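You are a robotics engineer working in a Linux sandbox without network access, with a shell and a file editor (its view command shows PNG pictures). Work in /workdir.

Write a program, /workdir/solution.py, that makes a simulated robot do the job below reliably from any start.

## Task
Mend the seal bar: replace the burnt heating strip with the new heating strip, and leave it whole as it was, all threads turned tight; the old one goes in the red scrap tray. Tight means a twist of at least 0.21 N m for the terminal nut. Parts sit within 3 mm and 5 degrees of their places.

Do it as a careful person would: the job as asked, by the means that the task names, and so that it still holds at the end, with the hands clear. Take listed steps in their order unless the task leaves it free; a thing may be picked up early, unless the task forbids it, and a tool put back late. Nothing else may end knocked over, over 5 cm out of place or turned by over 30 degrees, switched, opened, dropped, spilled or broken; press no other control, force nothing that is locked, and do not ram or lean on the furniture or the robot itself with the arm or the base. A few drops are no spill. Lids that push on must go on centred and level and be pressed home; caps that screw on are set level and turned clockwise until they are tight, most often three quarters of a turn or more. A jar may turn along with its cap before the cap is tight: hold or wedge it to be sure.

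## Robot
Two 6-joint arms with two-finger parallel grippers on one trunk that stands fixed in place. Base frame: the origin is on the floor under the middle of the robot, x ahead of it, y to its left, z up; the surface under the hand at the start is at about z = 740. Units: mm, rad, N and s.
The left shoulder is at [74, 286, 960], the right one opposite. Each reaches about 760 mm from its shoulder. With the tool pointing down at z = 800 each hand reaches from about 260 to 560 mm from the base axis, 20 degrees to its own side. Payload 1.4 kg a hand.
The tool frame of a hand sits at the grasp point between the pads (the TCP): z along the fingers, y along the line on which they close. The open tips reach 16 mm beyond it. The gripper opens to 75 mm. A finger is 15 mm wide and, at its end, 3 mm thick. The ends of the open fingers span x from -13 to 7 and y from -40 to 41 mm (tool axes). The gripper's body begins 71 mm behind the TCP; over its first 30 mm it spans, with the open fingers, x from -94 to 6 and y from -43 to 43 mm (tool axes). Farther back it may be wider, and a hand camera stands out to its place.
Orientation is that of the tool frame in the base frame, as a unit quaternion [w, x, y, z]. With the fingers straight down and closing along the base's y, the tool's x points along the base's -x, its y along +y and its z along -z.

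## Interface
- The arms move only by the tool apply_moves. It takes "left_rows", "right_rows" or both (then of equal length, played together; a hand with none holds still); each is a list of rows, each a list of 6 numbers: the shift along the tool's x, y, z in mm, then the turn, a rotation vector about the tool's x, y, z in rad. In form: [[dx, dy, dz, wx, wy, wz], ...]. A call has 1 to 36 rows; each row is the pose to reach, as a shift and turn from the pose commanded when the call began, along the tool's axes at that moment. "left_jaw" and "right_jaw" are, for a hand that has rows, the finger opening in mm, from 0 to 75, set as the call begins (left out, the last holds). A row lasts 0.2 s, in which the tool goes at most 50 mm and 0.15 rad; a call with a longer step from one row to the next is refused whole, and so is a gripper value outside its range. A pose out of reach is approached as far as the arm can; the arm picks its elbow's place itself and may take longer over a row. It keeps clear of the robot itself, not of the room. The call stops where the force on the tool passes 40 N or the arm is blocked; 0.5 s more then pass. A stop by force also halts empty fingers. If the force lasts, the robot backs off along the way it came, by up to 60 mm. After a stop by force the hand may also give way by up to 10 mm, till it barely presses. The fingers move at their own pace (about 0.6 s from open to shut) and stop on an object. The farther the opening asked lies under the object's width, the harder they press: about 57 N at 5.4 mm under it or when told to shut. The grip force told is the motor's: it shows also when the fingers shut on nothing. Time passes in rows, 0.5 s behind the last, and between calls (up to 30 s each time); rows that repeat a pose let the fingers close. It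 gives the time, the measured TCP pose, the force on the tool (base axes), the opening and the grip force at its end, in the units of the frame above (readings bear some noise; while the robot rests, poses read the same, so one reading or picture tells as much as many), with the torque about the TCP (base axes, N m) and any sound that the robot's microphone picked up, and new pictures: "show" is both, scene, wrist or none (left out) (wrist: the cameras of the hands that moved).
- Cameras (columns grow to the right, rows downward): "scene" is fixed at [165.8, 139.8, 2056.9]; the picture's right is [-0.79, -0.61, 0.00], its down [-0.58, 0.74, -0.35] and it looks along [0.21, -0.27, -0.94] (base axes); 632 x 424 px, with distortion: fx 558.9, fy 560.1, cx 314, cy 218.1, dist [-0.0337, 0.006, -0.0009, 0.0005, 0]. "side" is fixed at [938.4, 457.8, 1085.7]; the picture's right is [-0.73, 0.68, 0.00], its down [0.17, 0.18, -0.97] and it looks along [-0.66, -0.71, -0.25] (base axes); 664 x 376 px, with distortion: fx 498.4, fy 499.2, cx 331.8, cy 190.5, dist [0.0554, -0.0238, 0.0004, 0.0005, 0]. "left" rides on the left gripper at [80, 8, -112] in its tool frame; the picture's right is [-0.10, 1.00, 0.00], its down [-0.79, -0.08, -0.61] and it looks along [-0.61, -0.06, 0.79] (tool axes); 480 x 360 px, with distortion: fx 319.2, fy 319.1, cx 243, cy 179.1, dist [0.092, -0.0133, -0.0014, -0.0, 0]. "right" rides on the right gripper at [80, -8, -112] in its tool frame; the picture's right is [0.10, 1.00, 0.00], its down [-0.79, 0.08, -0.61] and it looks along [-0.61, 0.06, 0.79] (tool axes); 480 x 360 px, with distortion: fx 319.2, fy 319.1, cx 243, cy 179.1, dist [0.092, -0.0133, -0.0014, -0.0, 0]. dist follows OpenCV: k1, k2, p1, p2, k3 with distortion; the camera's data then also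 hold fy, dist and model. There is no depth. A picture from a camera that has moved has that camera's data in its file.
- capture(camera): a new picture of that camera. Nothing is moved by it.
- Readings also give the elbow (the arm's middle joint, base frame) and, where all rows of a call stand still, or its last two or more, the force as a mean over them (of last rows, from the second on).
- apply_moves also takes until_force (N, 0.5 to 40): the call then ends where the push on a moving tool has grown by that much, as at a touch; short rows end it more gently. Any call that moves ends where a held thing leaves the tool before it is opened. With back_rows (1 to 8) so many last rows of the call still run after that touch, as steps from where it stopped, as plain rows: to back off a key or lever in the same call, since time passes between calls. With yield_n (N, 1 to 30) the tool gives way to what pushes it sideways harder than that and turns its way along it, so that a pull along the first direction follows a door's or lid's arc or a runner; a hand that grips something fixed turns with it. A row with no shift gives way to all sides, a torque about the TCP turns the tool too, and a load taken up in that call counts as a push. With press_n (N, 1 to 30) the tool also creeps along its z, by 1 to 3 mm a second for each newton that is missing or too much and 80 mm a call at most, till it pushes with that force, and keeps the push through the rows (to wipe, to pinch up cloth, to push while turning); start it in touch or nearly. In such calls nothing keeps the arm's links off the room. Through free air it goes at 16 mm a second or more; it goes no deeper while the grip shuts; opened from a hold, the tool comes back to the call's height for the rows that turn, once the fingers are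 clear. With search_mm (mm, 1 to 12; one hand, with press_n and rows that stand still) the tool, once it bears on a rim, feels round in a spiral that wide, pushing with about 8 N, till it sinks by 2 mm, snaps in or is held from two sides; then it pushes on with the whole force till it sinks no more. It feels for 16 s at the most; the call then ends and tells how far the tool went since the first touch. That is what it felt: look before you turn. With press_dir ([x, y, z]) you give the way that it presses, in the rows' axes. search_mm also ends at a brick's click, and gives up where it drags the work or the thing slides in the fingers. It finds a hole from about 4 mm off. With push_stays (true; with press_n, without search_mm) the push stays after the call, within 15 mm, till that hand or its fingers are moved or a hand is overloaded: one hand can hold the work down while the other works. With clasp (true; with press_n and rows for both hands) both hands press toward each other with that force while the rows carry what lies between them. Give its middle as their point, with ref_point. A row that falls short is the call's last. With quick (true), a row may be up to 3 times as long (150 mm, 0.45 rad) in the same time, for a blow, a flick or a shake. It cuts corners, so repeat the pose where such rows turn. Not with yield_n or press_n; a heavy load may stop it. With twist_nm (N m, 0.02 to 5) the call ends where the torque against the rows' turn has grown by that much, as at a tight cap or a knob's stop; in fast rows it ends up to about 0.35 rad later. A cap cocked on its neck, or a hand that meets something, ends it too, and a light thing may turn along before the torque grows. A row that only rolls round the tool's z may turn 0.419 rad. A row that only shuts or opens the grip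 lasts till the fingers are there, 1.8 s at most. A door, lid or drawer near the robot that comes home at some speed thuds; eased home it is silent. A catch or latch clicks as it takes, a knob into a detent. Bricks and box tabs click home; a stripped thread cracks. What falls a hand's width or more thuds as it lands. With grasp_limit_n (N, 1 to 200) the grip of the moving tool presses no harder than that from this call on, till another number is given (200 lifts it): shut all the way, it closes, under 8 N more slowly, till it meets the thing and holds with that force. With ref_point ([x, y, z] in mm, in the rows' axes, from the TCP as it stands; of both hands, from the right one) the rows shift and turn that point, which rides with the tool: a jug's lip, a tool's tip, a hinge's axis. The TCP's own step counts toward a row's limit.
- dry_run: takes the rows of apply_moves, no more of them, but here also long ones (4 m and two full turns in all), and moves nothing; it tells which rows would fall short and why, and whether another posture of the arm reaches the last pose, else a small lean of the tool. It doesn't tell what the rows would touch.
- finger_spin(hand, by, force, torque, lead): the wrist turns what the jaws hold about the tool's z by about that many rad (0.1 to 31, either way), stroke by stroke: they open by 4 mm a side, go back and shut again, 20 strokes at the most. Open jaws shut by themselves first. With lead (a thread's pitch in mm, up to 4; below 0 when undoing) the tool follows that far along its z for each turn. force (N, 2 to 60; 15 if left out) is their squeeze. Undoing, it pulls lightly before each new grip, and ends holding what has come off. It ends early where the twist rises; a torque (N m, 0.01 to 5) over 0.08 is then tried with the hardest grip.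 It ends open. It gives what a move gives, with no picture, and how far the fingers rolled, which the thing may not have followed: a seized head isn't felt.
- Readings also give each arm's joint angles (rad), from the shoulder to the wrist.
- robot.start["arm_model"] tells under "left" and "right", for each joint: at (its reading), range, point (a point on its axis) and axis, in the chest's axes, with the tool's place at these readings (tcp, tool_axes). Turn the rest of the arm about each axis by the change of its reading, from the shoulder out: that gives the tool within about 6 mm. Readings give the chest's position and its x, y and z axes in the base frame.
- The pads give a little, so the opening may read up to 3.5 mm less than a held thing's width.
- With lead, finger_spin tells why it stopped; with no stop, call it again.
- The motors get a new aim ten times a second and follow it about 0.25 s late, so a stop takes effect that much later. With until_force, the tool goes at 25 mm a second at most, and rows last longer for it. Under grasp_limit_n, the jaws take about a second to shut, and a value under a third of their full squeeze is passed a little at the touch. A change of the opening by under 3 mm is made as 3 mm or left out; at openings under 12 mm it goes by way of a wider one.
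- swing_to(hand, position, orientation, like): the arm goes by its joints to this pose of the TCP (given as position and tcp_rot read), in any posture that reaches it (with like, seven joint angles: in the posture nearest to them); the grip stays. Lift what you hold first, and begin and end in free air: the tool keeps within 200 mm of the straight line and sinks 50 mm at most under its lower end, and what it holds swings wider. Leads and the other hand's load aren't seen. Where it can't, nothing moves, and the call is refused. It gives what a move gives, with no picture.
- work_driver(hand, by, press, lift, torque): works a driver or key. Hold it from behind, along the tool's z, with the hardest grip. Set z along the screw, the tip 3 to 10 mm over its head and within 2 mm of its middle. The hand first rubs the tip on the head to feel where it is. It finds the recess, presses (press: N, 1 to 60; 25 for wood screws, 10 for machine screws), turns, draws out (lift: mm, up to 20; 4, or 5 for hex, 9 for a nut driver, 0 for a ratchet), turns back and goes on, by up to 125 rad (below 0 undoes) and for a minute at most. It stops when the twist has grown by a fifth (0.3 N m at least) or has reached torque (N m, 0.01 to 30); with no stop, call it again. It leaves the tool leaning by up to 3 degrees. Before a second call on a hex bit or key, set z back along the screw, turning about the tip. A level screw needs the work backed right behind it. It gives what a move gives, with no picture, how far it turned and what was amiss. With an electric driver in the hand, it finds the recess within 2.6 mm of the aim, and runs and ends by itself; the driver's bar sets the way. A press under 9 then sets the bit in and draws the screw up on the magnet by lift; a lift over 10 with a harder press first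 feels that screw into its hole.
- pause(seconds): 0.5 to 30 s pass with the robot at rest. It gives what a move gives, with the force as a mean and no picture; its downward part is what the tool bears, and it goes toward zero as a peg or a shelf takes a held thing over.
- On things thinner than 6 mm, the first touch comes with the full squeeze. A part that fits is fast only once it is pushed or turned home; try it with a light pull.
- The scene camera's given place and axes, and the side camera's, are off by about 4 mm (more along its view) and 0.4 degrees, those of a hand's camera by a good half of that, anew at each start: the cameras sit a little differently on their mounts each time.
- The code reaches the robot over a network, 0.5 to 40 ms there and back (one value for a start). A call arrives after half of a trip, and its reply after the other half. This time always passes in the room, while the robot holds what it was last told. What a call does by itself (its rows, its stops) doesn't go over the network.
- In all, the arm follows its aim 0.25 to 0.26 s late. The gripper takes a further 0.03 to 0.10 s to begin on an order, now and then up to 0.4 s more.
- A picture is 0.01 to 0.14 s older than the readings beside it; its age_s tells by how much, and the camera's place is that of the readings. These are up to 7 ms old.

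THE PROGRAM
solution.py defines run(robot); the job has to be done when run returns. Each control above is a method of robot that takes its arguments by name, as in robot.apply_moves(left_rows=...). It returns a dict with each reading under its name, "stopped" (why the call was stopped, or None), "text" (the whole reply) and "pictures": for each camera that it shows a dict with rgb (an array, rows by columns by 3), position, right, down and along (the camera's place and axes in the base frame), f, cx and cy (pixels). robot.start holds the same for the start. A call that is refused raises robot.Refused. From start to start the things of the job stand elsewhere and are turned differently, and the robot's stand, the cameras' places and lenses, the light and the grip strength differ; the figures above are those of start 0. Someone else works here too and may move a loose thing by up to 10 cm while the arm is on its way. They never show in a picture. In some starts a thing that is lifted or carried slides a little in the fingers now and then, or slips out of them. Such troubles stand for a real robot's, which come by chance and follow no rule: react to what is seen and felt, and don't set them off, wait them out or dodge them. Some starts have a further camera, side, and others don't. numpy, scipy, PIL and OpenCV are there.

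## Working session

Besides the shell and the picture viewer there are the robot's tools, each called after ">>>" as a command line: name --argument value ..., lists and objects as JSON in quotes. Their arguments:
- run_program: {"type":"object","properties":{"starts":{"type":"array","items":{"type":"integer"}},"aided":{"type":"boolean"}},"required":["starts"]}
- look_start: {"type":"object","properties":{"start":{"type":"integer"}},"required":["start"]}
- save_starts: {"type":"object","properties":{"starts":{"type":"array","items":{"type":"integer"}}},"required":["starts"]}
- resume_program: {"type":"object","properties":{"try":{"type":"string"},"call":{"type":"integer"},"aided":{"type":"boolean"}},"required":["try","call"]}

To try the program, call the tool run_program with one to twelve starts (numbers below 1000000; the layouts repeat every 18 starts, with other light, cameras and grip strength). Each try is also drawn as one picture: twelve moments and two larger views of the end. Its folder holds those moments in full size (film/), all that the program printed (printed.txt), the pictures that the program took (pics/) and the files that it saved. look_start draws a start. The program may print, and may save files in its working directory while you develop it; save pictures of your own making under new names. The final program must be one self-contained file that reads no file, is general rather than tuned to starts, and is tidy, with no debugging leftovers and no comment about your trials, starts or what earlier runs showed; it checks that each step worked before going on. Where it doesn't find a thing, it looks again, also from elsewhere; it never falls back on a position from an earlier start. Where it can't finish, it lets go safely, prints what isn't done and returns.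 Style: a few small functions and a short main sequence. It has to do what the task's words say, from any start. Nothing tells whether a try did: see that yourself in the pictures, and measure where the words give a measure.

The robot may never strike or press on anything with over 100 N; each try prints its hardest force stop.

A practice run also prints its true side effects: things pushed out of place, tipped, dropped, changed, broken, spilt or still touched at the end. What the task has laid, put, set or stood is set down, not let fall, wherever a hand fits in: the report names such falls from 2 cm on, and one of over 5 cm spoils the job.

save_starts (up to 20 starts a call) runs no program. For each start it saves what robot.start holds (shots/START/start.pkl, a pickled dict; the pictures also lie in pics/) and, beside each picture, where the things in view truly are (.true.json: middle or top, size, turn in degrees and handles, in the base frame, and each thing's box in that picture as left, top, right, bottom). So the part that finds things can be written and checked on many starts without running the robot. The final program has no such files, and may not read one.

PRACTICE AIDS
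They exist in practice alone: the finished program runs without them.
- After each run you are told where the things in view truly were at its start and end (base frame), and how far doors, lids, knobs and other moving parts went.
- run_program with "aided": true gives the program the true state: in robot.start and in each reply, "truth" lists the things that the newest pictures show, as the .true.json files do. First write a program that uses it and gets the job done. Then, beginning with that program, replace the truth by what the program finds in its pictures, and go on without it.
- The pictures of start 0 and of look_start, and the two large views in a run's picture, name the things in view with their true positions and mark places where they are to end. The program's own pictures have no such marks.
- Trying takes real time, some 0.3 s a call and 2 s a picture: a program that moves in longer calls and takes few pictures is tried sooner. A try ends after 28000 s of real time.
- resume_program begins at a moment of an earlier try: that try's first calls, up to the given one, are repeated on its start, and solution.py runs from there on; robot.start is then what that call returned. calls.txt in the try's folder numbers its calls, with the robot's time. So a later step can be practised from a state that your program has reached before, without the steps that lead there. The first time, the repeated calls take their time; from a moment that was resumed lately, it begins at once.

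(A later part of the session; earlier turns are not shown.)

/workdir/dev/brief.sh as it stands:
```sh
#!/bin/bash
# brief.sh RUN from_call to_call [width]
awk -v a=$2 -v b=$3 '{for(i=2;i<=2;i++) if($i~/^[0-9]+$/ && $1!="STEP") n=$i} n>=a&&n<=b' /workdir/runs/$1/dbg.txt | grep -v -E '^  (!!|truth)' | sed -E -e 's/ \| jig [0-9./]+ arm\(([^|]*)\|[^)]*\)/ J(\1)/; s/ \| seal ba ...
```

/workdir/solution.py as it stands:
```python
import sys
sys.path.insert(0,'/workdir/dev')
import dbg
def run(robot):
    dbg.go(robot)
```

```bash
cd /workdir && dev/brief.sh 054_start541 235 400 190 | head -150
```

```text
 move 235 r (0.1 0.4 2.4|-0.1 0.2 0.2) F [-0.6 -0.2 1.1] M 0.04 jaw 13.0
 held 236 | load 0.59/0.58(-0.9 -0.0 0.1|-0.0 0.0 0.1)
 at [1. 0.1 1. ] [159. 0.4 0.5]
 look 239 J(-0.2 0.3 -0)| new strip 0.69 0.2 0.4 0.0 -0.2°
 look 242 J(0.5 0.1 0.8)
 far end 0.70 [-0. 0. 0.]
STEP 8 put the cover back n=242 t=0
 plan 0.4s cost 0.9 right lean 38 grip [-126.8 0. 17.3] to [433.2 -81.5 767. ] 45
 plan 0.4s cost 0.9 right lean 38 grip [-126.8 0. 17.3] to [433.2 -81.5 767. ] 45
 look 244 J(0.8 -1.5 0.2)| cover 0.71 -1.2 -0.4 0.0 0.2°
 look 246 J(-0.9 2.1 0.2)| cover 0.62 1.4 1.4 0.0 -0.3°
 move 247 r (0.9 0.5 0.4|-0.2 0.1 -0) F [-5. -1.6 0.8] M 0.04 jaw 38.1
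 move 248 r F [-2.2 -1.3 0.4] M 0.02 jaw 20.9
 move 249 r (-1.4 -1.3 -3.0|-0.3 0.5 -0.1) F [-2.1 -0.1 -2.2] M 0.03 jaw 20.9
 look 250 J(-0.2 -0.3 -1)| load 0.61/0.61(-0.1 0.2 -0.3|-0.1 0.1 -0.1)
 look 252 J(0.5 -0.4 0.1)| load 0.67(-0.2 0.3 -0.3|-0.1 -0.1 0) at [-144.7 -0.8 96.9] far [143.2 -2.5 104.7]
 look 254 J(-0.2 0.6 0.1)| load 0.66(-0.2 0.2 -0.2|-0.1 -0.1 0) at [-148.2 1.5 53.3] far [139.8 2.1 57.1]
 at [ 6.8 4. -1.5] [150.1 4.2 19. ]
 at [-2.3 0.3 -8.7] [141.5 -0.5 1.7]
 move 257 r (1.0 0.5 0.5|-0.0 -0.1 -0.2) F [-1.8 -0.7 -0.6] M -0.04 jaw 20.9
 move 258 r (2.5 1.0 2.4|0.2 -0.3 -0.1) F [0.7 0.8 3.2] M -0.01 jaw 20.9
 held 259 | load 0.57/0.57(0.6 0.0 0.0|0.1 -0.1 0.2)
 at [ 2.7 -1.1 0.1] [146.7 -3.1 2.7]
 look 260 J(-0.1 1.3 -0.2)| cover 0.52 1.6 0.3 0.0 -0.2°
 at [ 1.3 -0.4 0. ] [145.3 -1.4 0. ]
 look 263 J(0.5 -0.5 0.1)| cover 0.72 0.8 1.1 0.0 0.1°
 at [ 2.7 -0.4 0. ] [146.7 -1. 0. ]
 MISHAP 263 the cover is not midway between the studs thread<transfer<refit<persist
 move 264 r F [-0.5 0.5 -0.7] M -0.01 jaw 44.9
 plan 0.1s cost 5.3 right lean 22 grip [-124.4 0. 18.1] to [433.4 -81.7 767. ] 45
 plan 0.1s cost 5.3 right lean 22 grip [-124.4 0. 18.1] to [433.4 -81.7 767. ] 45
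 look 267 J(-0.2 0.9 0.2)| cover 0.74 -0.5 -0.9 0.0 0.0°
 look 269 J(0.5 -1.3 -0.3)| cover 0.73 -0.2 -0.1 0.0 -0.1°
 move 270 r (0.1 0.9 -0.5|0.1 0.0 -0) F [1.1 0.5 1.7] M 0.03 jaw 37.8
 move 271 r F [-0.1 -1. 1.4] M 0.00 jaw 20.9
 move 272 r (-1.1 -1.8 -0.6|-0.3 0.2 0.2) F [-1. 0.4 -3. ] M -0.01 jaw 20.9
 look 273 J(0.1 0.4 -0)| load 0.61/0.63(0.0 0.0 0.3|0.1 0.1 0.6) at [-143.7 0.5 89.3] far [144.2 -2.7 87.4]
 look 275 J(0.0 0.2 -0.1)| load 0.63/0.64(-0.0 0.1 0.3|0.1 0.1 0.7) at [-143.8 -0.1 95.6] far [144.1 -2.2 103.1]
 look 277 J(-0.3 -0.2 -0.3)| load 0.61/0.65(-0.0 0.0 0.3|0.1 0.1 0.7) at [-147.1 1.4 54.3] far [140.8 1.6 60. ]
 at [-0.3 6.4 -1.5] [143.5 5.3 9.9]
 at [-2.3 -0.3 -7.5] [141.4 -1.7 5.6]
 move 280 r (1.0 0.0 -0.2|-0.1 -0.2 -0.2) F [-3.3 -0.6 -0.6] M -0.14 jaw 20.9
 move 281 r (2.5 1.4 2.5|-0.0 -0.2 -0.1) F [0.9 0.3 7.6] M -0.03 jaw 20.9
 held 282 | load 0.67(0.7 -0.0 0.4|0.1 0.0 0.6)
 at [ 2.9 -0.9 0.6] [146.9 -0.6 2.1]
 look 283 J(-0.0 0.1 -0.1)| cover 0.62 2.6 2.0 0.0 0.1°
 at [ 3.2 -0.7 0. ] [147.2 -0.1 0. ]
 look 285 J(-0.0 -0.0 -0.2)| cover 0.62 -1.4 -0.7 0.0 0.2°
 at [ 0.7 -0.5 0. ] [144.7 1.1 0. ]
 look 288 J(0.4 -0.1 0.1)| cover 0.70 1.4 1.3 0.0 -0.1°
 at [ 2.6 -0.3 0. ] [146.6 0.7 0. ]
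 MISHAP 288 the cover is not midway between the studs thread<transfer<refit<persist
 move 289 r F [-2. -0.4 -2.1] M -0.02 jaw 45.1
 plan 0.1s cost 5.5 right lean 12 grip [-123. 0. 18.4] to [433.4 -81.7 767. ] 45
 plan 0.2s cost 5.3 right lean 22 grip [-124.4 0. 18.1] to [433.4 -81.7 767. ] 45
 fingers 0.82 (0.1 -0.0 -0.3|0.0 0.0 -0)
 look 292 J(-4.2 -17.6 -0)
 look 294 J(-0.3 -3.9 0.1)| cover 0.74 0.3 -0.4 0.0 -0.2°
 look 296 J(-0.6 0.0 -0.8)| cover 0.79 -0.6 -0.5 0.0 0.2°
 move 297 r (-0.0 0.5 0.6|0.1 0.1 -0) F [0. 0.2 1.5] M 0.00 jaw 38.1
 move 298 r F [-0.8 -0.2 1.5] M 0.06 jaw 20.9
 move 299 r (-1.1 -0.6 -0.4|-0.1 0.2 -0.1) F [-0.3 -0.4 -3.1] M 0.00 jaw 20.9
 look 300 J(0.1 0.2 -0.3)| load 0.53/0.54(0.2 -0.0 0.2|-0.2 -0.1 0.1) at [-143. -0.2 89. ] far [145. -1.7 88.7]
 look 302 J(-0.8 1.2 -0.3)| load 0.60/0.57(0.2 -0.1 0.2|-0.1 -0.1 0.1) at [-144.5 0.7 94.6] far [143.4 0.5 101.2]
 look 304 J(0.5 -1.0 -0)| load 0.58/0.56(0.2 -0.1 0.2|-0.1 -0.2 0.1) at [-148.8 -0.6 54.9] far [139.1 -2.2 59.6]
 at [-1.1 8.6 -1.1] [142.6 7.4 11.5]
 at [-2. 0.3 -7.2] [141.8 0. 4.7]
 move 307 r (1.3 0.8 1.0|0.1 -0.2 0) F [-0.8 -0.9 0. ] M -0.02 jaw 20.9
 move 308 r (1.4 1.2 2.2|0.2 -0.2 -0) F [0.6 1.5 2.8] M -0.04 jaw 20.9
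 held 309 | load 0.61/0.58(0.5 -0.1 0.4|-0.0 -0.1 0.1)
 at [ 2.4 -0.1 0.4] [146.3 -0.7 2. ]
 look 310 J(0.2 0.0 -0.2)| cover 0.58 3.1 2.4 0.0 -0.1°
 at [ 3.9 -0.2 0. ] [147.9 -0.7 0. ]
 look 312 J(-0.3 0.0 -0.4)| cover 0.51 -1.6 -1.2 0.0 0.1°
 at [-1.4 0.3 0. ] [142.6 0.4 0. ]
 look 314 J(0.2 0.1 0.2)| cover 0.67 0.1 -0.7 0.0 -0.3°
 at [ 0.5 -0.4 0. ] [144.5 -1.7 0. ]
 look 317 J(0.2 -0.1 -0)| cover 0.75 0.6 0.6 -0.0 0.1°
 at [ 1.3 -0.6 0. ] [145.3 -1.5 0. ]
 look 320 J(-0.8 0.5 -1.2)
 far end 0.76 [0.3 1.1 0.5]
STEP 9 put a clamp back n=320 t=0
 plan 0.1s cost 3.1 right lean 45 grip [ 9.9 -0. 14.9] to [545.4 30.6 780. ] -135
 plan 0.1s cost 3.1 right lean 45 grip [ 9.9 -0. 14.9] to [545.4 30.6 780. ] -135
 look 322 | end clamp 0.86 3.2 -1.2 0.0 0.6°
 look 324 | end clamp 0.64 0.7 0.2 0.0 -0.2°
 move 325 r (0.4 1.0 1.0|-0.3 -0.0 -0.1) F [-2.7 -0.1 4.1] M 0.00 jaw 42.0
 move 326 r F [ 0.2 -0.6 1.1] M -0.04 jaw 25.3
 move 327 r (1.3 0.3 1.4|0.2 -0.5 -0) F [-0.2 -0.6 -1.9] M 0.01 jaw 25.3
 look 328 | load 0.81(-1.9 -0.0 -0.1|0.0 0.2 -0)
 move 329 r (-2.2 -1.3 0.8|0.2 0.1 -0.3) F [-5.9 -4.2 0.2] M -0.04 jaw 25.3
 look 330 | jig 0.37/0.38/0.47 unclear | load 0.46/0.66/0.14/0.34/0.09/0.36(-4.7 0.1 -2.0|0.1 -8.0 -0) at [157.3 0.7 99.1]
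 look 332 J(-2.0 0.6 -0.3)| load 0.51/0.65(-0.1 0.0 -0.0|-0.0 -0.0 0) at [157.4 3.1 69.9]
 at [-5.7 -6. 2.1] 
 at [-1.6 -0.6 -7.4] 
 at [-1.9 0.3 -5.5] 
 move 336 r (-0.6 -0.8 8.6|0.0 0.1 -0.1) F [-6.9 -5.4 3.7] M 0.02 jaw 25.3
 held 337 | load 0.50/0.59(0.1 0.0 0.1|-0.0 -0.1 0)
 at [-2. 0.1 5. ] 
 MISHAP 337 the end clamp does not go down descend<thread<transfer<refit<persist
 move 339 r (0.6 1.1 -1.8|0.3 0.6 0.4) F [ 0.2 -0.4 1.6] M 0.07 jaw 25.3
 look 341 | load 0.55/0.82(2.3 0.1 2.3|0.1 4.0 -0)
 move 343 r (4.5 -1.4 4.5|-0.4 -1.1 -0.3) F [-2.2 1. 6.7] M 0.01 jaw 25.3
 look 346 | end clamp 0.64 4.4 -1.7 0.0 -0.5°
 plan 0.1s cost 3.1 right lean 45 grip [ 9.9 -0. 14.9] to [545.1 30.2 780. ] -135
 plan 0.1s cost 3.1 right lean 45 grip [ 9.9 -0. 14.9] to [545.1 30.2 780. ] -135
 look 349 | end clamp 0.84 -0.1 -0.1 0.0 0.3°
 look 351 | end clamp 0.63 0.0 -0.2 0.0 -0.1°
 move 352 r (-1.8 -0.8 0.7|-0.3 0.4 -0.3) F [-2.9 1.3 8.9] M -0.06 jaw 42.5
 move 353 r F [-0.5 0.6 3.4] M -0.05 jaw 25.3
 move 354 r (1.6 -0.5 0.3|0.3 -0.6 0.1) F [-0.5 -0.9 -1.7] M -0.02 jaw 25.3
 look 355 | load 0.78(-0.6 0.3 0.0|0.1 0.4 0.1)
 move 356 r (0.1 -1.1 -1.5|0.0 -0.0 -0) F [-3.8 -2.2 0.5] M -0.01 jaw 25.3
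 look 357 J(0.6 -0.3 0.9)| load 0.44/0.64/0.20/0.37/0.10/0.35(-2.9 0.2 -1.6|0.1 -6.9 0.2) at [159.3 -1.6 97.5]
 look 359 J(0.7 -1.1 -0.1)| load 0.48/0.64(2.2 0.1 1.6|0.0 7.2 0.1) at [156.5 -0.7 66.1]
 at [-2.1 -4.9 -5.4] 
 at [-0.2 0.8 -8.2] 
 at [-0.5 -0.2 -9. ] 
 move 363 r (0.0 0.7 5.8|-0.0 0.2 -0) F [-4.9 -5.6 3.7] M 0.09 jaw 25.3
 held 364 | load 0.56/0.58(0.4 0.1 0.1|0.0 -0.0 0)
 at [-4.2 -0.5 4.9] 
 MISHAP 364 the end clamp does not go down descend<thread<transfer<refit<persist
 move 366 r (-0.7 1.2 -1.6|0.3 0.5 0.3) F [-2.2 -0.9 1.4] M 0.06 jaw 25.3
 look 368 | load 0.49/0.80(2.3 0.1 1.5|0.0 7.5 0.1)
 move 370 r (4.6 -1.9 4.6|-0.5 -1.6 -0.5) F [-2.1 0.7 6.1] M 0.04 jaw 25.3
 look 373 | end clamp 0.70 4.6 -1.9 0.0 -0.4°
 plan 0.2s cost 3.3 right lean 45 grip [ 9.9 -0. 14.9] to [544.9 30.1 780. ] -135
 plan 0.2s cost 3.1 right lean 45 grip [ 9.9 -0. 14.9] to [544.9 30.1 780. ] -135
 fingers 0.86 (-0.1 0.0 0.3|-0.0 0.0 -0)
 look 376 J(-5.5 -20.9 -1.1)
 look 378 | end clamp 0.85 2.3 -1.9 0.0 0.7°
 look 380 | end clamp 0.67 0.3 0.1 0.0 -0.8°
 move 381 r (1.5 -0.2 1.2|-0.2 -0.2 -0) F [-2.5 0.5 3.3] M 0.01 jaw 42.5
 move 382 r F [-0.8 -0.9 1.6] M 0.01 jaw 25.3
 move 383 r (2.0 0.5 1.6|0.2 -0.5 0) F [-0.9 -0.2 -2.3] M 0.02 jaw 25.3
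 look 384 | load 0.82(-1.0 0.2 -0.1|0.1 0.2 0)
 move 385 r (0.8 -0.7 0.6|0.1 0.0 -0.1) F [-6.9 -3.9 0.3] M -0.02 jaw 25.3
 look 386 J(-2.4 -2.8 -4.3)| load 0.44/0.49/0.15/0.43/0.11/0.43(-1.0 0.1 -0.1|0.1 -0.0 0) at [154.6 -1.3 91.3]
 look 388 J(-0.7 1.3 -0.7)| load 0.57/0.56(-1.1 0.2 -0.1|0.1 0.1 0) at [156.7 1.6 69.2]
 at [-3.8 -5.8 -0.4] 
 at [ 0. 1. -7.9] 
 at [-1.9 0.2 0.2] 
 at [-0.1 0.6 -8.8] 
 move 393 r (-0.8 -0.7 3.5|-0.1 0.3 -0.1) F [-6.8 -5.8 3.4] M 0.06 jaw 25.3
 held 394 | load 0.49/0.59(-0.9 0.2 -0.0|0.0 -0.0 0.1)
 at [-2.4 0.4 -0.3] 
 look 397 J(-1.5 0.5 -1.2)| end clamp 0.80 0.3 0.5 0.0 0.2°
STEP 10 put a clamp back n=397 t=0
 plan 0.1s cost 0.9 right lean 22 grip [-2.4 0. 16.1] to [ 322.1 -193.7 780. ] 45
 plan 0.1s cost 0.9 right lean 22 grip [-2.4 0. 16.1] to [ 322.1 -193.7 780. ] 45
```

```bash
cd /workdir && dev/brief.sh 054_start551 60 135 260
```

```text
 look 60 J(0.3 -2.1 2.7)| terminal 0.69 0.6 -0.5 -1.1 0.0°
 look 62 J(-0.8 0.9 -2.1)| terminal 0.62 -0.8 -0.5 -0.2 0.0°
 move 63 l (1.1 -0.1 -0.1|0.1 0.1 0.2) F [-0.3 0.5 1.5] M -0.06 jaw 44.5
 move 64 l F [-1.5 -0.2 0.6] M -0.04 jaw 27.0
 move 65 l (-2.1 0.5 -2.4|0.1 0.2 -0) F [ 0.7 -0.6 -1.6] M 0.02 jaw 27.0
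 look 66 J(-0.5 0.2 -0.9)| load 0.62/0.64(-0.0 -0.2 0.0|-0.1 0.1 0) at [156.9 2.2 86.7]
 look 69 J(-0.4 -3.2 -0.4)| load 0.67(-0.0 -0.2 -0.0|-0.0 0.1 0)
 move 71 l (-0.6 0.0 6.1|0.0 0.1 -0) F [-1.8 0.9 5.2] M -0.02 jaw 27.0
 MISHAP 74 the terminal nut is not seen at its place pin<look<let_go
 look 74 J(-0.2 -0.0 -0.6)| terminal 0.13
 move 75 l F [ 0.7 -0.4 -1.4] M 0.03 jaw 44.1
 changes 78 terminal nut 0.90 [480. 116.] -15 | 0.43 [564. 44.] -15
 fingers 0.85 (-0.8 0.1 -0.4|-0.0 -0.0 -0)
 look 81 J(-4.5 10.9 5.4)
 look 83 J(-2.3 -0.7 -4.1)
 pin 83 | terminal 0.67 -0.0 0.5 -0.0 -1.4° pitch -32.9 [479. 109.4 744. ] yaw 75 z-axis [15 55 82] {U33 T67 E31 D30} [([481,110,751],-133,37),([328,-176,802],-135,0)]
 look 86 J(-1.8 0.5 -2.2)
 MISHAP 86 the terminal nut is not seen at its place pin<examine<track_down<retrieve<transfer
 pin 86 | terminal 0.42 [476.9 112.7 744. ] yaw 65 z-axis [24 52 82] {U24 T41 E35 D19} [([481,110,751],-133,37),([328,-176,802],-135,0)]
 changes 90 terminal nut 0.90 [480. 116.] -15 | 0.44 [564. 44.] -15
 look 94 J(-0.0 -1.3 -1.5)
 pin 94 | terminal 0.68 -0.0 0.4 0.0 -1.3° pitch -32.9 [479.8 109.6 744. ] yaw 75 z-axis [15 55 82] {U31 T68 E33 D33} [([481,110,751],-133,37),([328,-176,802],-135,0)]
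 look 97 J(-0.1 -0.0 0.1)
 MISHAP 97 the terminal nut is not seen at its place pin<examine<track_down<retrieve<transfer
 pin 97 | terminal 0.43 [477.4 112.4 744. ] yaw 65 z-axis [25 52 82] {U22 T41 E33 D21} [([481,110,751],-133,37),([328,-176,802],-135,0)]
 changes 100 terminal nut 0.90 [480. 116.] -15 | 0.45 [564. 44.] 11
 look 103 J(0.4 -0.5 -0)
 pin 103 | terminal 0.67 0.1 0.2 -0.0 1.7° pitch -32.9 [479.5 109.1 744. ] yaw 74 z-axis [15 55 82] {U31 T67 E33 D32} [([481,110,751],-133,37),([328,-176,802],-135,0)]
 look 106 J(0.1 -0.1 0.2)
 MISHAP 106 the terminal nut is not seen at its place pin<examine<track_down<retrieve<transfer
 pin 106 | terminal 0.41 [476.8 111.9 744. ] yaw 65 z-axis [24 52 82] {U22 T40 E33 D22} [([481,110,751],-133,37),([328,-176,802],-135,0)]
 plan 0.6s cost 0.6 left lean 12 grip [-3. 0. 16.9] to [480. 110. 740.] -23
 look 111 J(-0.2 -0.1 -0.7)| terminal 0.36 2.2 5.8 0.0 -0.7°
 MISHAP 113 the terminal nut is not seen at its place pin<look<approach
 look 113 J(0.1 -0.4 -0.1)| terminal 0.26
 move 114 l F [-0.4 0.3 0.5] M 0.00 jaw 44.1
 changes 117 terminal nut 0.90 [480. 116.] -15 | 0.44 [564. 44.] -15
 fingers 0.87 (0.0 0.0 -0.2|-0.0 0.0 -0)
 look 120 J(-1.7 9.2 4.5)
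 look 122 J(-0.1 -6.8 -2.5)
 pin 122 | terminal 0.60 -0.2 0.1 0.0 -2.7° pitch -32.9 [480.5 119.2 744. ] yaw 71 z-axis [18 54 82] {U37 T59 E34 D23} [([481,110,751],-133,37),([328,-176,802],-135,0)]
 look 125 J(-1.9 1.6 -0.9)
 pin 125 | terminal 0.74 0.0 0.2 0.0 -1.6° pitch -32.9 [480.5 112.7 744. ] yaw 73 z-axis [17 55 82] {U26 T75 E27 D27} [([481,110,751],-133,37),([328,-176,802],-135,0)]
 tumble left lean 1 -> 32 to [600. 110. 740.5] yaw -22 z-axis [ 6 -3 100]
 fingers 0.76 (0.4 0.1 -0.8|0.0 -0.0 0)
 look 130 J(3.5 18.5 -3.4)
 look 132 J(5.8 -8.9 -1.2)| terminal 0.44 -0.5 -1.5 -0.0 1.4° pitch -32.9
 look 134 J(0.6 -1.4 -1.3)| terminal 0.40 0.7 -0.5 0.0 0.1° pitch -32.9
 move 135 l (0.6 -0.2 0.0|-0.0 -0.1 -0.4) F [0.1 0. 1.8] M 0.03 jaw 44.1
```

```bash
cd /workdir && cp dev/main.py solution.py && awk 'length>125' solution.py | wc -l; awk '{ if (length>m) m=length } END {print m}' solution.py
```

```text
6
129
```

>>> run_program --starts '[900,901,902,905,906,908,910,911,913,914,915,917]'

```text
start 900: the program ran to its end; ended at 1239 s after 511 calls; force stops 0; side effects: none; picture: runs/055_start900/film.png
truly, at the start (base frame, mm): new heating strip middle [526.0, -239.0, 756.0], turned -132.0 degrees; non-stick cover middle [439.0, -206.0, 775.0], turned -135.0 degrees; end clamp middle [546.0, -99.0, 787.0], turned -135.0 degrees; end clamp middle [333.0, -312.0, 787.0], turned 45.0 degrees; terminal nut middle [551.0, -94.0, 802.0], turned -135.0 degrees; terminal nut middle [327.0, -318.0, 802.0], turned -135.0 degrees; burnt heating strip middle [439.0, -206.0, 778.0], turned -135.0 degrees; scrap top [377.0, -72.0, 744.0], turned -139.0 degrees; red scrap tray middle [377.0, -72.0, 752.0], turned -139.0 degrees; seal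 bar middle [439.0, -206.0, 775.0], turned -135.0 degrees; strip rest middle [544.0, -256.0, 747.0], turned -132.0 degrees; figure six type block middle [81.0, -503.0, 761.0], turned -135.0 degrees; figure eight type block middle [128.0, -549.0, 761.0], turned -135.0 degrees; leaflet middle [582.0, -495.0, 873.0], turned -142.0 degrees; figure seven type block middle [175.0, -596.0, 761.0], turned -135.0 degrees; type tray middle [87.0, -544.0, 746.0], turned -135.0 degrees
truly, at the end (base frame, mm): new heating strip middle [439.0, -206.0, 778.0], turned -135.0 degrees; non-stick cover middle [440.0, -206.0, 775.0], turned -135.0 degrees; end clamp middle [545.0, -100.0, 787.0], turned -137.0 degrees; end clamp middle [331.0, -312.0, 787.0], turned 45.0 degrees; terminal nut middle [551.0, -95.0, 802.0], turned 166.0 degrees; terminal nut middle [327.0, -318.0, 802.0], turned 169.0 degrees; burnt heating strip middle [379.0, -71.0, 746.0], turned -139.0 degrees; scrap top [376.0, -71.0, 744.0], turned -138.0 degrees; figure six type block middle [81.0, -503.0, 761.0], turned -135.0 degrees; dash type block middle [35.0, -456.0, 761.0], turned -135.0 degrees; slash type block middle [46.0, -538.0, 761.0], turned -135.0 degrees; slash type block middle [-1.0, -491.0, 761.0], turned -135.0 degrees; figure eight type block middle [128.0, -549.0, 761.0], turned -135.0 degrees; figure two type block middle [93.0, -585.0, 761.0], turned -135.0 degrees; type tray middle [87.0, -544.0, 746.0], turned -135.0 degrees; figure seven type block middle [175.0, -596.0, 761.0], turned -135.0 degrees
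the clamp has turned under the nut

start 901: the program ran to its end; ended at 1208 s after 489 calls; force stops 0; side effects: none; picture: runs/055_start901/film.png
truly, at the start (base frame, mm): new heating strip middle [451.0, -179.0, 756.0], turned -130.0 degrees; non-stick cover middle [439.0, -64.0, 775.0], turned -135.0 degrees; end clamp middle [546.0, 42.0, 787.0], turned -135.0 degrees; end clamp middle [333.0, -171.0, 787.0], turned 45.0 degrees; terminal nut middle [551.0, 47.0, 802.0], turned -135.0 degrees; terminal nut middle [327.0, -176.0, 802.0], turned -135.0 degrees; burnt heating strip middle [439.0, -64.0, 778.0], turned -135.0 degrees; scrap top [342.0, 28.0, 744.0], turned -135.0 degrees; red scrap tray middle [342.0, 28.0, 752.0], turned -135.0 degrees; seal bar middle [439.0, -64.0, 775.0], turned -135.0 degrees; strip rest middle [470.0, -195.0, 747.0], turned -130.0 degrees; figure six type block middle [81.0, -361.0, 761.0], turned -135.0 degrees; dash type block middle [35.0, -315.0, 761.0], turned -135.0 degrees; figure eight type block middle [128.0, -408.0, 761.0], turned -135.0 degrees; leaflet middle [641.0, -307.0, 873.0], turned -131.0 degrees; figure seven type block middle [175.0, -455.0, 761.0], turned -135.0 degrees
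truly, at the end (base frame, mm): new heating strip middle [439.0, -65.0, 778.0], turned -135.0 degrees; non-stick cover middle [441.0, -65.0, 775.0], turned -135.0 degrees; end clamp middle [547.0, 41.0, 787.0], turned -134.0 degrees; end clamp middle [332.0, -172.0, 787.0], turned 42.0 degrees; terminal nut middle [551.0, 47.0, 802.0], turned 130.0 degrees; terminal nut middle [327.0, -176.0, 802.0], turned 149.0 degrees; burnt heating strip middle [345.0, 28.0, 746.0], turned -136.0 degrees; scrap top [342.0, 27.0, 744.0], turned -135.0 degrees; figure two type block middle [93.0, -443.0, 761.0], turned -135.0 degrees; figure four type block middle [139.0, -490.0, 761.0], turned -135.0 degrees; figure eight type block middle [128.0, -408.0, 761.0], turned -135.0 degrees; slash type block middle [46.0, -397.0, 761.0], turned -135.0 degrees; figure seven type block middle [175.0, -455.0, 761.0], turned -135.0 degrees; figure six type block middle [81.0, -361.0, 761.0], turned -135.0 degrees; type tray middle [87.0, -402.0, 746.0], turned -135.0 degrees; dash type block middle [35.0, -315.0, 761.0], turned -135.0 degrees
the cover is not midway between the studs

start 902: the program ran to its end; ended at 1280 s after 495 calls; force stops 0; side effects: none; picture: runs/055_start902/film.png
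truly, at the start (base frame, mm): new heating strip middle [434.0, -194.0, 756.0], turned -136.0 degrees; non-stick cover middle [368.0, -135.0, 775.0], turned -135.0 degrees; end clamp middle [475.0, -29.0, 787.0], turned -135.0 degrees; end clamp middle [262.0, -242.0, 787.0], turned 45.0 degrees; terminal nut middle [480.0, -23.0, 802.0], turned -135.0 degrees; terminal nut middle [257.0, -247.0, 802.0], turned -135.0 degrees; burnt heating strip middle [368.0, -135.0, 778.0], turned -135.0 degrees; scrap top [300.0, -38.0, 744.0], turned -140.0 degrees; seal bar middle [368.0, -135.0, 775.0], turned -135.0 degrees; strip rest middle [452.0, -212.0, 747.0], turned -136.0 degrees; red scrap tray middle [300.0, -38.0, 752.0], turned -140.0 degrees; leaflet middle [638.0, -306.0, 873.0], turned -145.0 degrees; figure eight type block middle [57.0, -479.0, 761.0], turned -135.0 degrees; figure seven type block middle [104.0, -525.0, 761.0], turned -135.0 degrees
truly, at the end (base frame, mm): new heating strip middle [368.0, -135.0, 778.0], turned -135.0 degrees; non-stick cover middle [368.0, -135.0, 775.0], turned -135.0 degrees; end clamp middle [475.0, -28.0, 787.0], turned -136.0 degrees; end clamp middle [262.0, -240.0, 787.0], turned 47.0 degrees; terminal nut middle [480.0, -23.0, 802.0], turned 135.0 degrees; terminal nut middle [256.0, -246.0, 802.0], turned -179.0 degrees; burnt heating strip middle [300.0, -38.0, 746.0], turned -140.0 degrees; scrap top [297.0, -36.0, 744.0], turned -139.0 degrees; figure eight type block middle [57.0, -479.0, 761.0], turned -135.0 degrees; figure seven type block middle [104.0, -525.0, 761.0], turned -135.0 degrees; figure two type block middle [22.0, -514.0, 761.0], turned -135.0 degrees; figure four type block middle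 [68.0, -561.0, 761.0], turned -135.0 degrees; type tray middle [16.0, -473.0, 746.0], turned -135.0 degrees; frame nut middle [-155.0, -460.0, 748.0], turned 45.0 degrees; type holder middle [-169.0, -658.0, 761.0], turned -135.0 degrees; clamp frame middle [-67.0, -761.0, 750.0], turned -135.0 degrees
the end clamp is not seen at its place

start 905: the program ran to its end; ended at 798 s after 322 calls; force stops 1, the hardest at 40 N; side effects: none; picture: runs/055_start905/film.png
truly, at the start (base frame, mm): new heating strip middle [436.0, 104.0, 756.0], turned -92.0 degrees; non-stick cover middle [356.0, 115.0, 775.0], turned -90.0 degrees; end clamp middle [356.0, 265.0, 787.0], turned -90.0 degrees; end clamp middle [356.0, -35.0, 787.0], turned 90.0 degrees; terminal nut middle [356.0, 273.0, 802.0], turned -90.0 degrees; terminal nut middle [356.0, -43.0, 802.0], turned -90.0 degrees; scrap top [238.0, -4.0, 744.0], turned -79.0 degrees; figure six type block middle [313.0, -348.0, 761.0], turned -90.0 degrees; slash type block middle [313.0, -398.0, 761.0], turned -90.0 degrees; slash type block middle [247.0, -398.0, 761.0], turned -90.0 degrees; dash type block middle [247.0, -348.0, 761.0], turned -90.0 degrees; figure two type block middle [379.0, -398.0, 761.0], turned -90.0 degrees; figure eight type block middle [379.0, -348.0, 761.0], turned -90.0 degrees; type tray middle [346.0, -373.0, 746.0], turned -90.0 degrees; figure four type block middle [445.0, -398.0, 761.0], turned -90.0 degrees; figure seven type block middle [445.0, -348.0, 761.0], turned -90.0 degrees
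truly, at the end (base frame, mm): new heating strip middle [436.0, 104.0, 756.0], turned -92.0 degrees; non-stick cover middle [485.0, 102.0, 762.0], turned -91.0 degrees; end clamp middle [272.0, 276.0, 747.0], turned -67.0 degrees; end clamp middle [454.0, -135.0, 747.0], turned 23.0 degrees; terminal nut middle [274.0, 227.0, 748.0], turned 175.0 degrees; terminal nut middle [392.0, -137.0, 748.0], turned -151.0 degrees; burnt heating strip middle [313.0, 49.0, 742.0], turned -89.0 degrees; scrap top [211.0, 22.0, 744.0], turned -76.0 degrees; frame nut middle [216.0, -485.0, 748.0], turned 90.0 degrees; slash type block middle [247.0, -398.0, 761.0], turned -90.0 degrees; seal bar middle [357.0, 115.0, 775.0], turned -90.0 degrees; dash type block middle [247.0, -348.0, 761.0], turned -90.0 degrees; slash type block middle [313.0, -398.0, 761.0], turned -90.0 degrees; figure six type block middle [313.0, -348.0, 761.0], turned -90.0 degrees; red scrap tray middle [211.0, 22.0, 752.0], turned -76.0 degrees; strip rest middle [461.0, 104.0, 747.0], turned -92.0 degrees
stopped in row 5 (left hand): the held thing left the tool; the commanded pose is now the measured one
the fingers missed the burnt strip
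the fingers missed the burnt strip
the fingers missed the burnt strip
stopped in row 4 (right hand): the force on the tool passed its limit at 40 N (the readings are from after the stop); the commanded pose is now the measured one
the fingers missed the burnt strip
the fingers missed the burnt strip
the fingers missed the burnt strip
giving up after 8 attempts; not done: scrap the burnt strip, fit the new strip, put the cover back, put a clamp back, put a clamp back, put a nut back, tighten it, put a nut back, tighten it

start 906: the program ran to its end; ended at 1338 s after 603 calls; force stops 0; side effects: none; picture: runs/055_start906/film.png
truly, at the start (base frame, mm): new heating strip middle [537.0, -245.0, 756.0], turned -132.0 degrees; non-stick cover middle [510.0, -135.0, 775.0], turned -135.0 degrees; end clamp middle [616.0, -29.0, 787.0], turned -135.0 degrees; end clamp middle [403.0, -242.0, 787.0], turned 45.0 degrees; terminal nut middle [622.0, -23.0, 802.0], turned -135.0 degrees; terminal nut middle [398.0, -247.0, 802.0], turned -135.0 degrees; scrap top [457.0, 7.0, 744.0], turned -137.0 degrees; seal bar middle [510.0, -135.0, 775.0], turned -135.0 degrees; red scrap tray middle [457.0, 7.0, 752.0], turned -137.0 degrees; strip rest middle [556.0, -261.0, 747.0], turned -132.0 degrees; figure six type block middle [152.0, -432.0, 761.0], turned -135.0 degrees; dash type block middle [105.0, -385.0, 761.0], turned -135.0 degrees; figure eight type block middle [199.0, -479.0, 761.0], turned -135.0 degrees; figure seven type block middle [245.0, -525.0, 761.0], turned -135.0 degrees; type tray middle [158.0, -473.0, 746.0], turned -135.0 degrees; slash type block middle [117.0, -467.0, 761.0], turned -135.0 degrees
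truly, at the end (base frame, mm): new heating strip middle [510.0, -136.0, 778.0], turned -135.0 degrees; non-stick cover middle [510.0, -136.0, 775.0], turned -135.0 degrees; end clamp middle [616.0, -30.0, 787.0], turned -136.0 degrees; end clamp middle [403.0, -243.0, 787.0], turned 46.0 degrees; terminal nut middle [622.0, -24.0, 802.0], turned 78.0 degrees; terminal nut middle [397.0, -247.0, 802.0], turned 168.0 degrees; burnt heating strip middle [462.0, 10.0, 746.0], turned -137.0 degrees; scrap top [459.0, 9.0, 744.0], turned -136.0 degrees; slash type block middle [117.0, -467.0, 761.0], turned -135.0 degrees; figure two type block middle [163.0, -514.0, 761.0], turned -135.0 degrees; figure six type block middle [152.0, -432.0, 761.0], turned -135.0 degrees; figure eight type block middle [199.0, -479.0, 761.0], turned -135.0 degrees; type tray middle [158.0, -473.0, 746.0], turned -135.0 degrees; dash type block middle [105.0, -385.0, 761.0], turned -135.0 degrees; figure four type block middle [210.0, -561.0, 761.0], turned -135.0 degrees; figure seven type block middle [245.0, -525.0, 761.0], turned -135.0 degrees
the end clamp does not go down
the clamp has turned under the nut

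start 908: the program ran to its end; ended at 1246 s after 496 calls; force stops 1, the hardest at 40 N; side effects: none; picture: runs/055_start908/film.png
truly, at the start (base frame, mm): new heating strip middle [470.0, -163.0, 756.0], turned -134.0 degrees; non-stick cover middle [439.0, -64.0, 775.0], turned -135.0 degrees; end clamp middle [546.0, 42.0, 787.0], turned -135.0 degrees; end clamp middle [333.0, -171.0, 787.0], turned 45.0 degrees; terminal nut middle [551.0, 47.0, 802.0], turned -135.0 degrees; terminal nut middle [327.0, -176.0, 802.0], turned -135.0 degrees; burnt heating strip middle [439.0, -64.0, 778.0], turned -135.0 degrees; scrap top [409.0, 74.0, 744.0], turned -138.0 degrees; seal bar middle [439.0, -64.0, 775.0], turned -135.0 degrees; strip rest middle [488.0, -181.0, 747.0], turned -134.0 degrees; red scrap tray middle [409.0, 74.0, 752.0], turned -138.0 degrees; leaflet middle [662.0, -247.0, 873.0], turned -134.0 degrees; figure eight type block middle [128.0, -408.0, 761.0], turned -135.0 degrees; figure six type block middle [81.0, -361.0, 761.0], turned -135.0 degrees; figure seven type block middle [175.0, -455.0, 761.0], turned -135.0 degrees; type tray middle [87.0, -402.0, 746.0], turned -135.0 degrees
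truly, at the end (base frame, mm): new heating strip middle [439.0, -64.0, 778.0], turned -135.0 degrees; non-stick cover middle [440.0, -64.0, 775.0], turned -135.0 degrees; end clamp middle [546.0, 42.0, 787.0], turned -135.0 degrees; end clamp middle [332.0, -171.0, 787.0], turned 45.0 degrees; terminal nut middle [551.0, 47.0, 802.0], turned 140.0 degrees; terminal nut middle [327.0, -176.0, 802.0], turned 172.0 degrees; burnt heating strip middle [407.0, 72.0, 746.0], turned -138.0 degrees; scrap top [406.0, 78.0, 744.0], turned -139.0 degrees; figure two type block middle [93.0, -443.0, 761.0], turned -135.0 degrees; figure four type block middle [139.0, -490.0, 761.0], turned -135.0 degrees; figure eight type block middle [128.0, -408.0, 761.0], turned -135.0 degrees; figure seven type block middle [175.0, -455.0, 761.0], turned -135.0 degrees; type tray middle [87.0, -402.0, 746.0], turned -135.0 degrees; figure six type block middle [81.0, -361.0, 761.0], turned -135.0 degrees; type holder middle [-98.0, -588.0, 761.0], turned -135.0 degrees; clamp frame middle [4.0, -690.0, 750.0], turned -135.0 degrees
stopped in row 6 (right hand): the held thing left the tool; the commanded pose is now the measured one
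stopped in row 8 (right hand): the held thing left the tool; the commanded pose is now the measured one
stopped in row 1 (right hand): the force on the tool passed its limit at 40 N (the readings are from after the stop); the commanded pose is now the measured one

start 910: the program ran to its end; ended at 1346 s after 557 calls; force stops 0; side effects: none; picture: runs/055_start910/film.png
truly, at the start (base frame, mm): new heating strip middle [484.0, 62.0, 756.0], turned -90.0 degrees; non-stick cover middle [406.0, -35.0, 775.0], turned -90.0 degrees; end clamp middle [406.0, 116.0, 787.0], turned -90.0 degrees; end clamp middle [406.0, -185.0, 787.0], turned 90.0 degrees; terminal nut middle [406.0, 123.0, 802.0], turned -90.0 degrees; terminal nut middle [406.0, -193.0, 802.0], turned -90.0 degrees; scrap top [296.0, -75.0, 744.0], turned -90.0 degrees; red scrap tray middle [296.0, -75.0, 752.0], turned -90.0 degrees; seal bar middle [406.0, -35.0, 775.0], turned -90.0 degrees; strip rest middle [509.0, 61.0, 747.0], turned -90.0 degrees; dash type block middle [297.0, -498.0, 761.0], turned -90.0 degrees; figure six type block middle [363.0, -498.0, 761.0], turned -90.0 degrees; leaflet middle [721.0, -131.0, 873.0], turned -95.0 degrees; figure eight type block middle [429.0, -498.0, 761.0], turned -90.0 degrees
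truly, at the end (base frame, mm): new heating strip middle [407.0, -35.0, 778.0], turned -90.0 degrees; non-stick cover middle [407.0, -35.0, 775.0], turned -90.0 degrees; end clamp middle [406.0, 116.0, 787.0], turned -92.0 degrees; end clamp middle [405.0, -185.0, 787.0], turned 90.0 degrees; terminal nut middle [406.0, 124.0, 802.0], turned -153.0 degrees; terminal nut middle [406.0, -192.0, 802.0], turned -165.0 degrees; burnt heating strip middle [295.0, -78.0, 746.0], turned -91.0 degrees; scrap top [296.0, -75.0, 744.0], turned -90.0 degrees; dash type block middle [297.0, -498.0, 761.0], turned -90.0 degrees; slash type block middle [297.0, -548.0, 761.0], turned -90.0 degrees; frame nut middle [266.0, -635.0, 748.0], turned 90.0 degrees; figure six type block middle [363.0, -498.0, 761.0], turned -90.0 degrees; slash type block middle [363.0, -548.0, 761.0], turned -90.0 degrees; type tray middle [396.0, -523.0, 746.0], turned -90.0 degrees; figure eight type block middle [429.0, -498.0, 761.0], turned -90.0 degrees; figure two type block middle [429.0, -548.0, 761.0], turned -90.0 degrees
the clamp has turned under the nut
the clamp has turned under the nut

start 911: the program ran to its end; ended at 1140 s after 461 calls; force stops 0; side effects: none; picture: runs/055_start911/film.png
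truly, at the start (base frame, mm): new heating strip middle [492.0, -128.0, 756.0], turned -137.0 degrees; non-stick cover middle [439.0, -64.0, 775.0], turned -135.0 degrees; end clamp middle [546.0, 42.0, 787.0], turned -135.0 degrees; end clamp middle [333.0, -171.0, 787.0], turned 45.0 degrees; terminal nut middle [551.0, 47.0, 802.0], turned -135.0 degrees; terminal nut middle [327.0, -176.0, 802.0], turned -135.0 degrees; burnt heating strip middle [439.0, -64.0, 778.0], turned -135.0 degrees; scrap top [276.0, -32.0, 744.0], turned -132.0 degrees; red scrap tray middle [276.0, -32.0, 752.0], turned -132.0 degrees; seal bar middle [439.0, -64.0, 775.0], turned -135.0 degrees; strip rest middle [509.0, -146.0, 747.0], turned -137.0 degrees; figure six type block middle [81.0, -361.0, 761.0], turned -135.0 degrees; figure eight type block middle [128.0, -408.0, 761.0], turned -135.0 degrees; leaflet middle [626.0, -280.0, 873.0], turned -133.0 degrees; figure seven type block middle [175.0, -455.0, 761.0], turned -135.0 degrees; type tray middle [87.0, -402.0, 746.0], turned -135.0 degrees
truly, at the end (base frame, mm): new heating strip middle [439.0, -65.0, 778.0], turned -135.0 degrees; non-stick cover middle [441.0, -65.0, 775.0], turned -135.0 degrees; end clamp middle [547.0, 41.0, 787.0], turned -134.0 degrees; end clamp middle [333.0, -172.0, 787.0], turned 43.0 degrees; terminal nut middle [551.0, 47.0, 802.0], turned 177.0 degrees; terminal nut middle [327.0, -176.0, 802.0], turned 164.0 degrees; burnt heating strip middle [280.0, -26.0, 746.0], turned -131.0 degrees; scrap top [281.0, -26.0, 744.0], turned -132.0 degrees; figure two type block middle [93.0, -443.0, 761.0], turned -135.0 degrees; figure four type block middle [139.0, -490.0, 761.0],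 turned -135.0 degrees; figure eight type block middle [128.0, -408.0, 761.0], turned -135.0 degrees; figure seven type block middle [175.0, -455.0, 761.0], turned -135.0 degrees; type tray middle [87.0, -402.0, 746.0], turned -135.0 degrees; figure six type block middle [81.0, -361.0, 761.0], turned -135.0 degrees; type holder middle [-98.0, -588.0, 761.0], turned -135.0 degrees; clamp frame middle [4.0, -690.0, 750.0], turned -135.0 degrees

start 913: the program ran to its end; ended at 1247 s after 492 calls; force stops 0; side effects: none; picture: runs/055_start913/film.png
truly, at the start (base frame, mm): new heating strip middle [494.0, -194.0, 756.0], turned -137.0 degrees; non-stick cover middle [439.0, -135.0, 775.0], turned -135.0 degrees; end clamp middle [546.0, -29.0, 787.0], turned -135.0 degrees; end clamp middle [333.0, -242.0, 787.0], turned 45.0 degrees; terminal nut middle [551.0, -23.0, 802.0], turned -135.0 degrees; terminal nut middle [327.0, -247.0, 802.0], turned -135.0 degrees; scrap top [316.0, -110.0, 744.0], turned -131.0 degrees; red scrap tray middle [316.0, -110.0, 752.0], turned -131.0 degrees; seal bar middle [439.0, -135.0, 775.0], turned -135.0 degrees; strip rest middle [511.0, -213.0, 747.0], turned -137.0 degrees; leaflet middle [601.0, -418.0, 873.0], turned -125.0 degrees; type tray middle [87.0, -473.0, 746.0], turned -135.0 degrees
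truly, at the end (base frame, mm): new heating strip middle [439.0, -136.0, 778.0], turned -135.0 degrees; non-stick cover middle [439.0, -136.0, 775.0], turned -135.0 degrees; end clamp middle [546.0, -30.0, 787.0], turned -135.0 degrees; end clamp middle [332.0, -243.0, 787.0], turned 44.0 degrees; terminal nut middle [551.0, -24.0, 802.0], turned 104.0 degrees; terminal nut middle [327.0, -247.0, 802.0], turned -98.0 degrees; burnt heating strip middle [319.0, -114.0, 746.0], turned -130.0 degrees; scrap top [320.0, -114.0, 744.0], turned -130.0 degrees; figure two type block middle [93.0, -514.0, 761.0], turned -135.0 degrees; figure eight type block middle [128.0, -479.0, 761.0], turned -135.0 degrees; slash type block middle [46.0, -467.0, 761.0], turned -135.0 degrees; figure four type block middle [139.0, -561.0, 761.0], turned -135.0 degrees; type tray middle [87.0, -473.0, 746.0], turned -135.0 degrees; figure seven type block middle [175.0, -525.0, 761.0], turned -135.0 degrees; type holder middle [-98.0, -658.0, 761.0], turned -135.0 degrees; clamp frame middle [4.0, -761.0, 750.0], turned -135.0 degrees
the terminal nut is not seen at its place

start 914: the program ran to its end; ended at 1260 s after 526 calls; force stops 0; side effects: none; picture: runs/055_start914/film.png
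truly, at the start (base frame, mm): new heating strip middle [541.0, -97.0, 756.0], turned -142.0 degrees; non-stick cover middle [439.0, -64.0, 775.0], turned -135.0 degrees; end clamp middle [546.0, 42.0, 787.0], turned -135.0 degrees; end clamp middle [333.0, -171.0, 787.0], turned 45.0 degrees; terminal nut middle [551.0, 47.0, 802.0], turned -135.0 degrees; terminal nut middle [327.0, -176.0, 802.0], turned -135.0 degrees; scrap top [326.0, -19.0, 744.0], turned -140.0 degrees; seal bar middle [439.0, -64.0, 775.0], turned -135.0 degrees; red scrap tray middle [326.0, -19.0, 752.0], turned -140.0 degrees; leaflet middle [640.0, -315.0, 873.0], turned -131.0 degrees; strip rest middle [557.0, -117.0, 747.0], turned -142.0 degrees; type tray middle [87.0, -402.0, 746.0], turned -135.0 degrees; figure four type block middle [139.0, -490.0, 761.0], turned -135.0 degrees; slash type block middle [-1.0, -350.0, 761.0], turned -135.0 degrees
truly, at the end (base frame, mm): new heating strip middle [440.0, -64.0, 778.0], turned -135.0 degrees; non-stick cover middle [440.0, -63.0, 775.0], turned -135.0 degrees; end clamp middle [547.0, 42.0, 787.0], turned -135.0 degrees; end clamp middle [333.0, -170.0, 787.0], turned 45.0 degrees; terminal nut middle [551.0, 47.0, 802.0], turned 152.0 degrees; terminal nut middle [327.0, -175.0, 802.0], turned 142.0 degrees; burnt heating strip middle [327.0, -18.0, 746.0], turned -140.0 degrees; scrap top [326.0, -20.0, 744.0], turned -140.0 degrees; figure four type block middle [139.0, -490.0, 761.0], turned -135.0 degrees; figure seven type block middle [175.0, -455.0, 761.0], turned -135.0 degrees; type tray middle [87.0, -402.0, 746.0], turned -135.0 degrees; slash type block middle [-1.0, -350.0, 761.0], turned -135.0 degrees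; type holder middle [-98.0, -588.0, 761.0], turned -135.0 degrees; clamp frame middle [4.0, -690.0, 750.0], turned -135.0 degrees; leaflet middle [145.0, -831.0, 873.0], turned -135.0 degrees; red scrap tray middle [326.0, -20.0, 752.0], turned -140.0 degrees
the end clamp is not seen at its place
the clamp has turned under the nut

start 915: the program ran to its end; ended at 1223 s after 508 calls; force stops 0; side effects: none; picture: runs/055_start915/film.png
truly, at the start (base frame, mm): new heating strip middle [596.0, -240.0, 756.0], turned -127.0 degrees; non-stick cover middle [474.0, -171.0, 775.0], turned -135.0 degrees; end clamp middle [581.0, -64.0, 787.0], turned -135.0 degrees; end clamp middle [368.0, -277.0, 787.0], turned 45.0 degrees; terminal nut middle [586.0, -59.0, 802.0], turned -135.0 degrees; terminal nut middle [363.0, -282.0, 802.0], turned -135.0 degrees; scrap top [456.0, -1.0, 744.0], turned -130.0 degrees; seal bar middle [474.0, -171.0, 775.0], turned -135.0 degrees; figure six type block middle [117.0, -467.0, 761.0], turned -135.0 degrees; figure eight type block middle [163.0, -514.0, 761.0], turned -135.0 degrees; red scrap tray middle [456.0, -1.0, 752.0], turned -130.0 degrees; figure seven type block middle [210.0, -561.0, 761.0], turned -135.0 degrees; type tray middle [122.0, -508.0, 746.0], turned -135.0 degrees; strip rest middle [616.0, -255.0, 747.0], turned -127.0 degrees; slash type block middle [81.0, -503.0, 761.0], turned -135.0 degrees; figure two type block middle [128.0, -549.0, 761.0], turned -135.0 degrees
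truly, at the end (base frame, mm): new heating strip middle [475.0, -171.0, 778.0], turned -135.0 degrees; non-stick cover middle [476.0, -171.0, 775.0], turned -135.0 degrees; end clamp middle [581.0, -64.0, 787.0], turned -137.0 degrees; end clamp middle [368.0, -276.0, 787.0], turned 44.0 degrees; terminal nut middle [587.0, -59.0, 802.0], turned 30.0 degrees; terminal nut middle [363.0, -282.0, 802.0], turned 176.0 degrees; burnt heating strip middle [458.0, -1.0, 746.0], turned -130.0 degrees; scrap top [457.0, -1.0, 744.0], turned -130.0 degrees; slash type block middle [81.0, -503.0, 761.0], turned -135.0 degrees; figure six type block middle [117.0, -467.0, 761.0], turned -135.0 degrees; figure two type block middle [128.0, -549.0, 761.0], turned -135.0 degrees; figure eight type block middle [163.0, -514.0, 761.0], turned -135.0 degrees; type tray middle [122.0, -508.0, 746.0], turned -135.0 degrees; figure four type block middle [175.0, -596.0, 761.0], turned -135.0 degrees; frame nut middle [-49.0, -496.0, 748.0], turned 45.0 degrees; figure seven type block middle [210.0, -561.0, 761.0], turned -135.0 degrees
the clamp has turned under the nut

start 917: the program ran to its end; ended at 1253 s after 528 calls; force stops 0; side effects: none; picture: runs/055_start917/film.png
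truly, at the start (base frame, mm): new heating strip middle [405.0, -215.0, 756.0], turned -137.0 degrees; non-stick cover middle [368.0, -135.0, 775.0], turned -135.0 degrees; end clamp middle [475.0, -29.0, 787.0], turned -135.0 degrees; end clamp middle [262.0, -242.0, 787.0], turned 45.0 degrees; terminal nut middle [480.0, -23.0, 802.0], turned -135.0 degrees; terminal nut middle [257.0, -247.0, 802.0], turned -135.0 degrees; scrap top [309.0, -32.0, 744.0], turned -131.0 degrees; seal bar middle [368.0, -135.0, 775.0], turned -135.0 degrees; strip rest middle [422.0, -233.0, 747.0], turned -137.0 degrees; red scrap tray middle [309.0, -32.0, 752.0], turned -131.0 degrees; leaflet middle [639.0, -287.0, 873.0], turned -133.0 degrees; figure seven type block middle [104.0, -525.0, 761.0], turned -135.0 degrees
truly, at the end (base frame, mm): new heating strip middle [368.0, -135.0, 778.0], turned -135.0 degrees; non-stick cover middle [368.0, -135.0, 775.0], turned -135.0 degrees; end clamp middle [475.0, -29.0, 787.0], turned -135.0 degrees; end clamp middle [261.0, -242.0, 787.0], turned 45.0 degrees; terminal nut middle [480.0, -24.0, 802.0], turned 137.0 degrees; terminal nut middle [256.0, -247.0, 802.0], turned 50.0 degrees; burnt heating strip middle [310.0, -33.0, 746.0], turned -131.0 degrees; scrap top [309.0, -33.0, 744.0], turned -131.0 degrees; figure eight type block middle [57.0, -479.0, 761.0], turned -135.0 degrees; figure seven type block middle [104.0, -525.0, 761.0], turned -135.0 degrees; figure two type block middle [22.0, -514.0, 761.0], turned -135.0 degrees; figure four type block middle [68.0, -561.0, 761.0], turned -135.0 degrees; slash type block middle [-25.0, -467.0, 761.0], turned -135.0 degrees; type tray middle [16.0, -473.0, 746.0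], turned -135.0 degrees; frame nut middle [-155.0, -460.0, 748.0], turned 45.0 degrees; type holder middle [-169.0, -658.0, 761.0], turned -135.0 degrees
the cover is not midway between the studs
the clamp has turned under the nut
```

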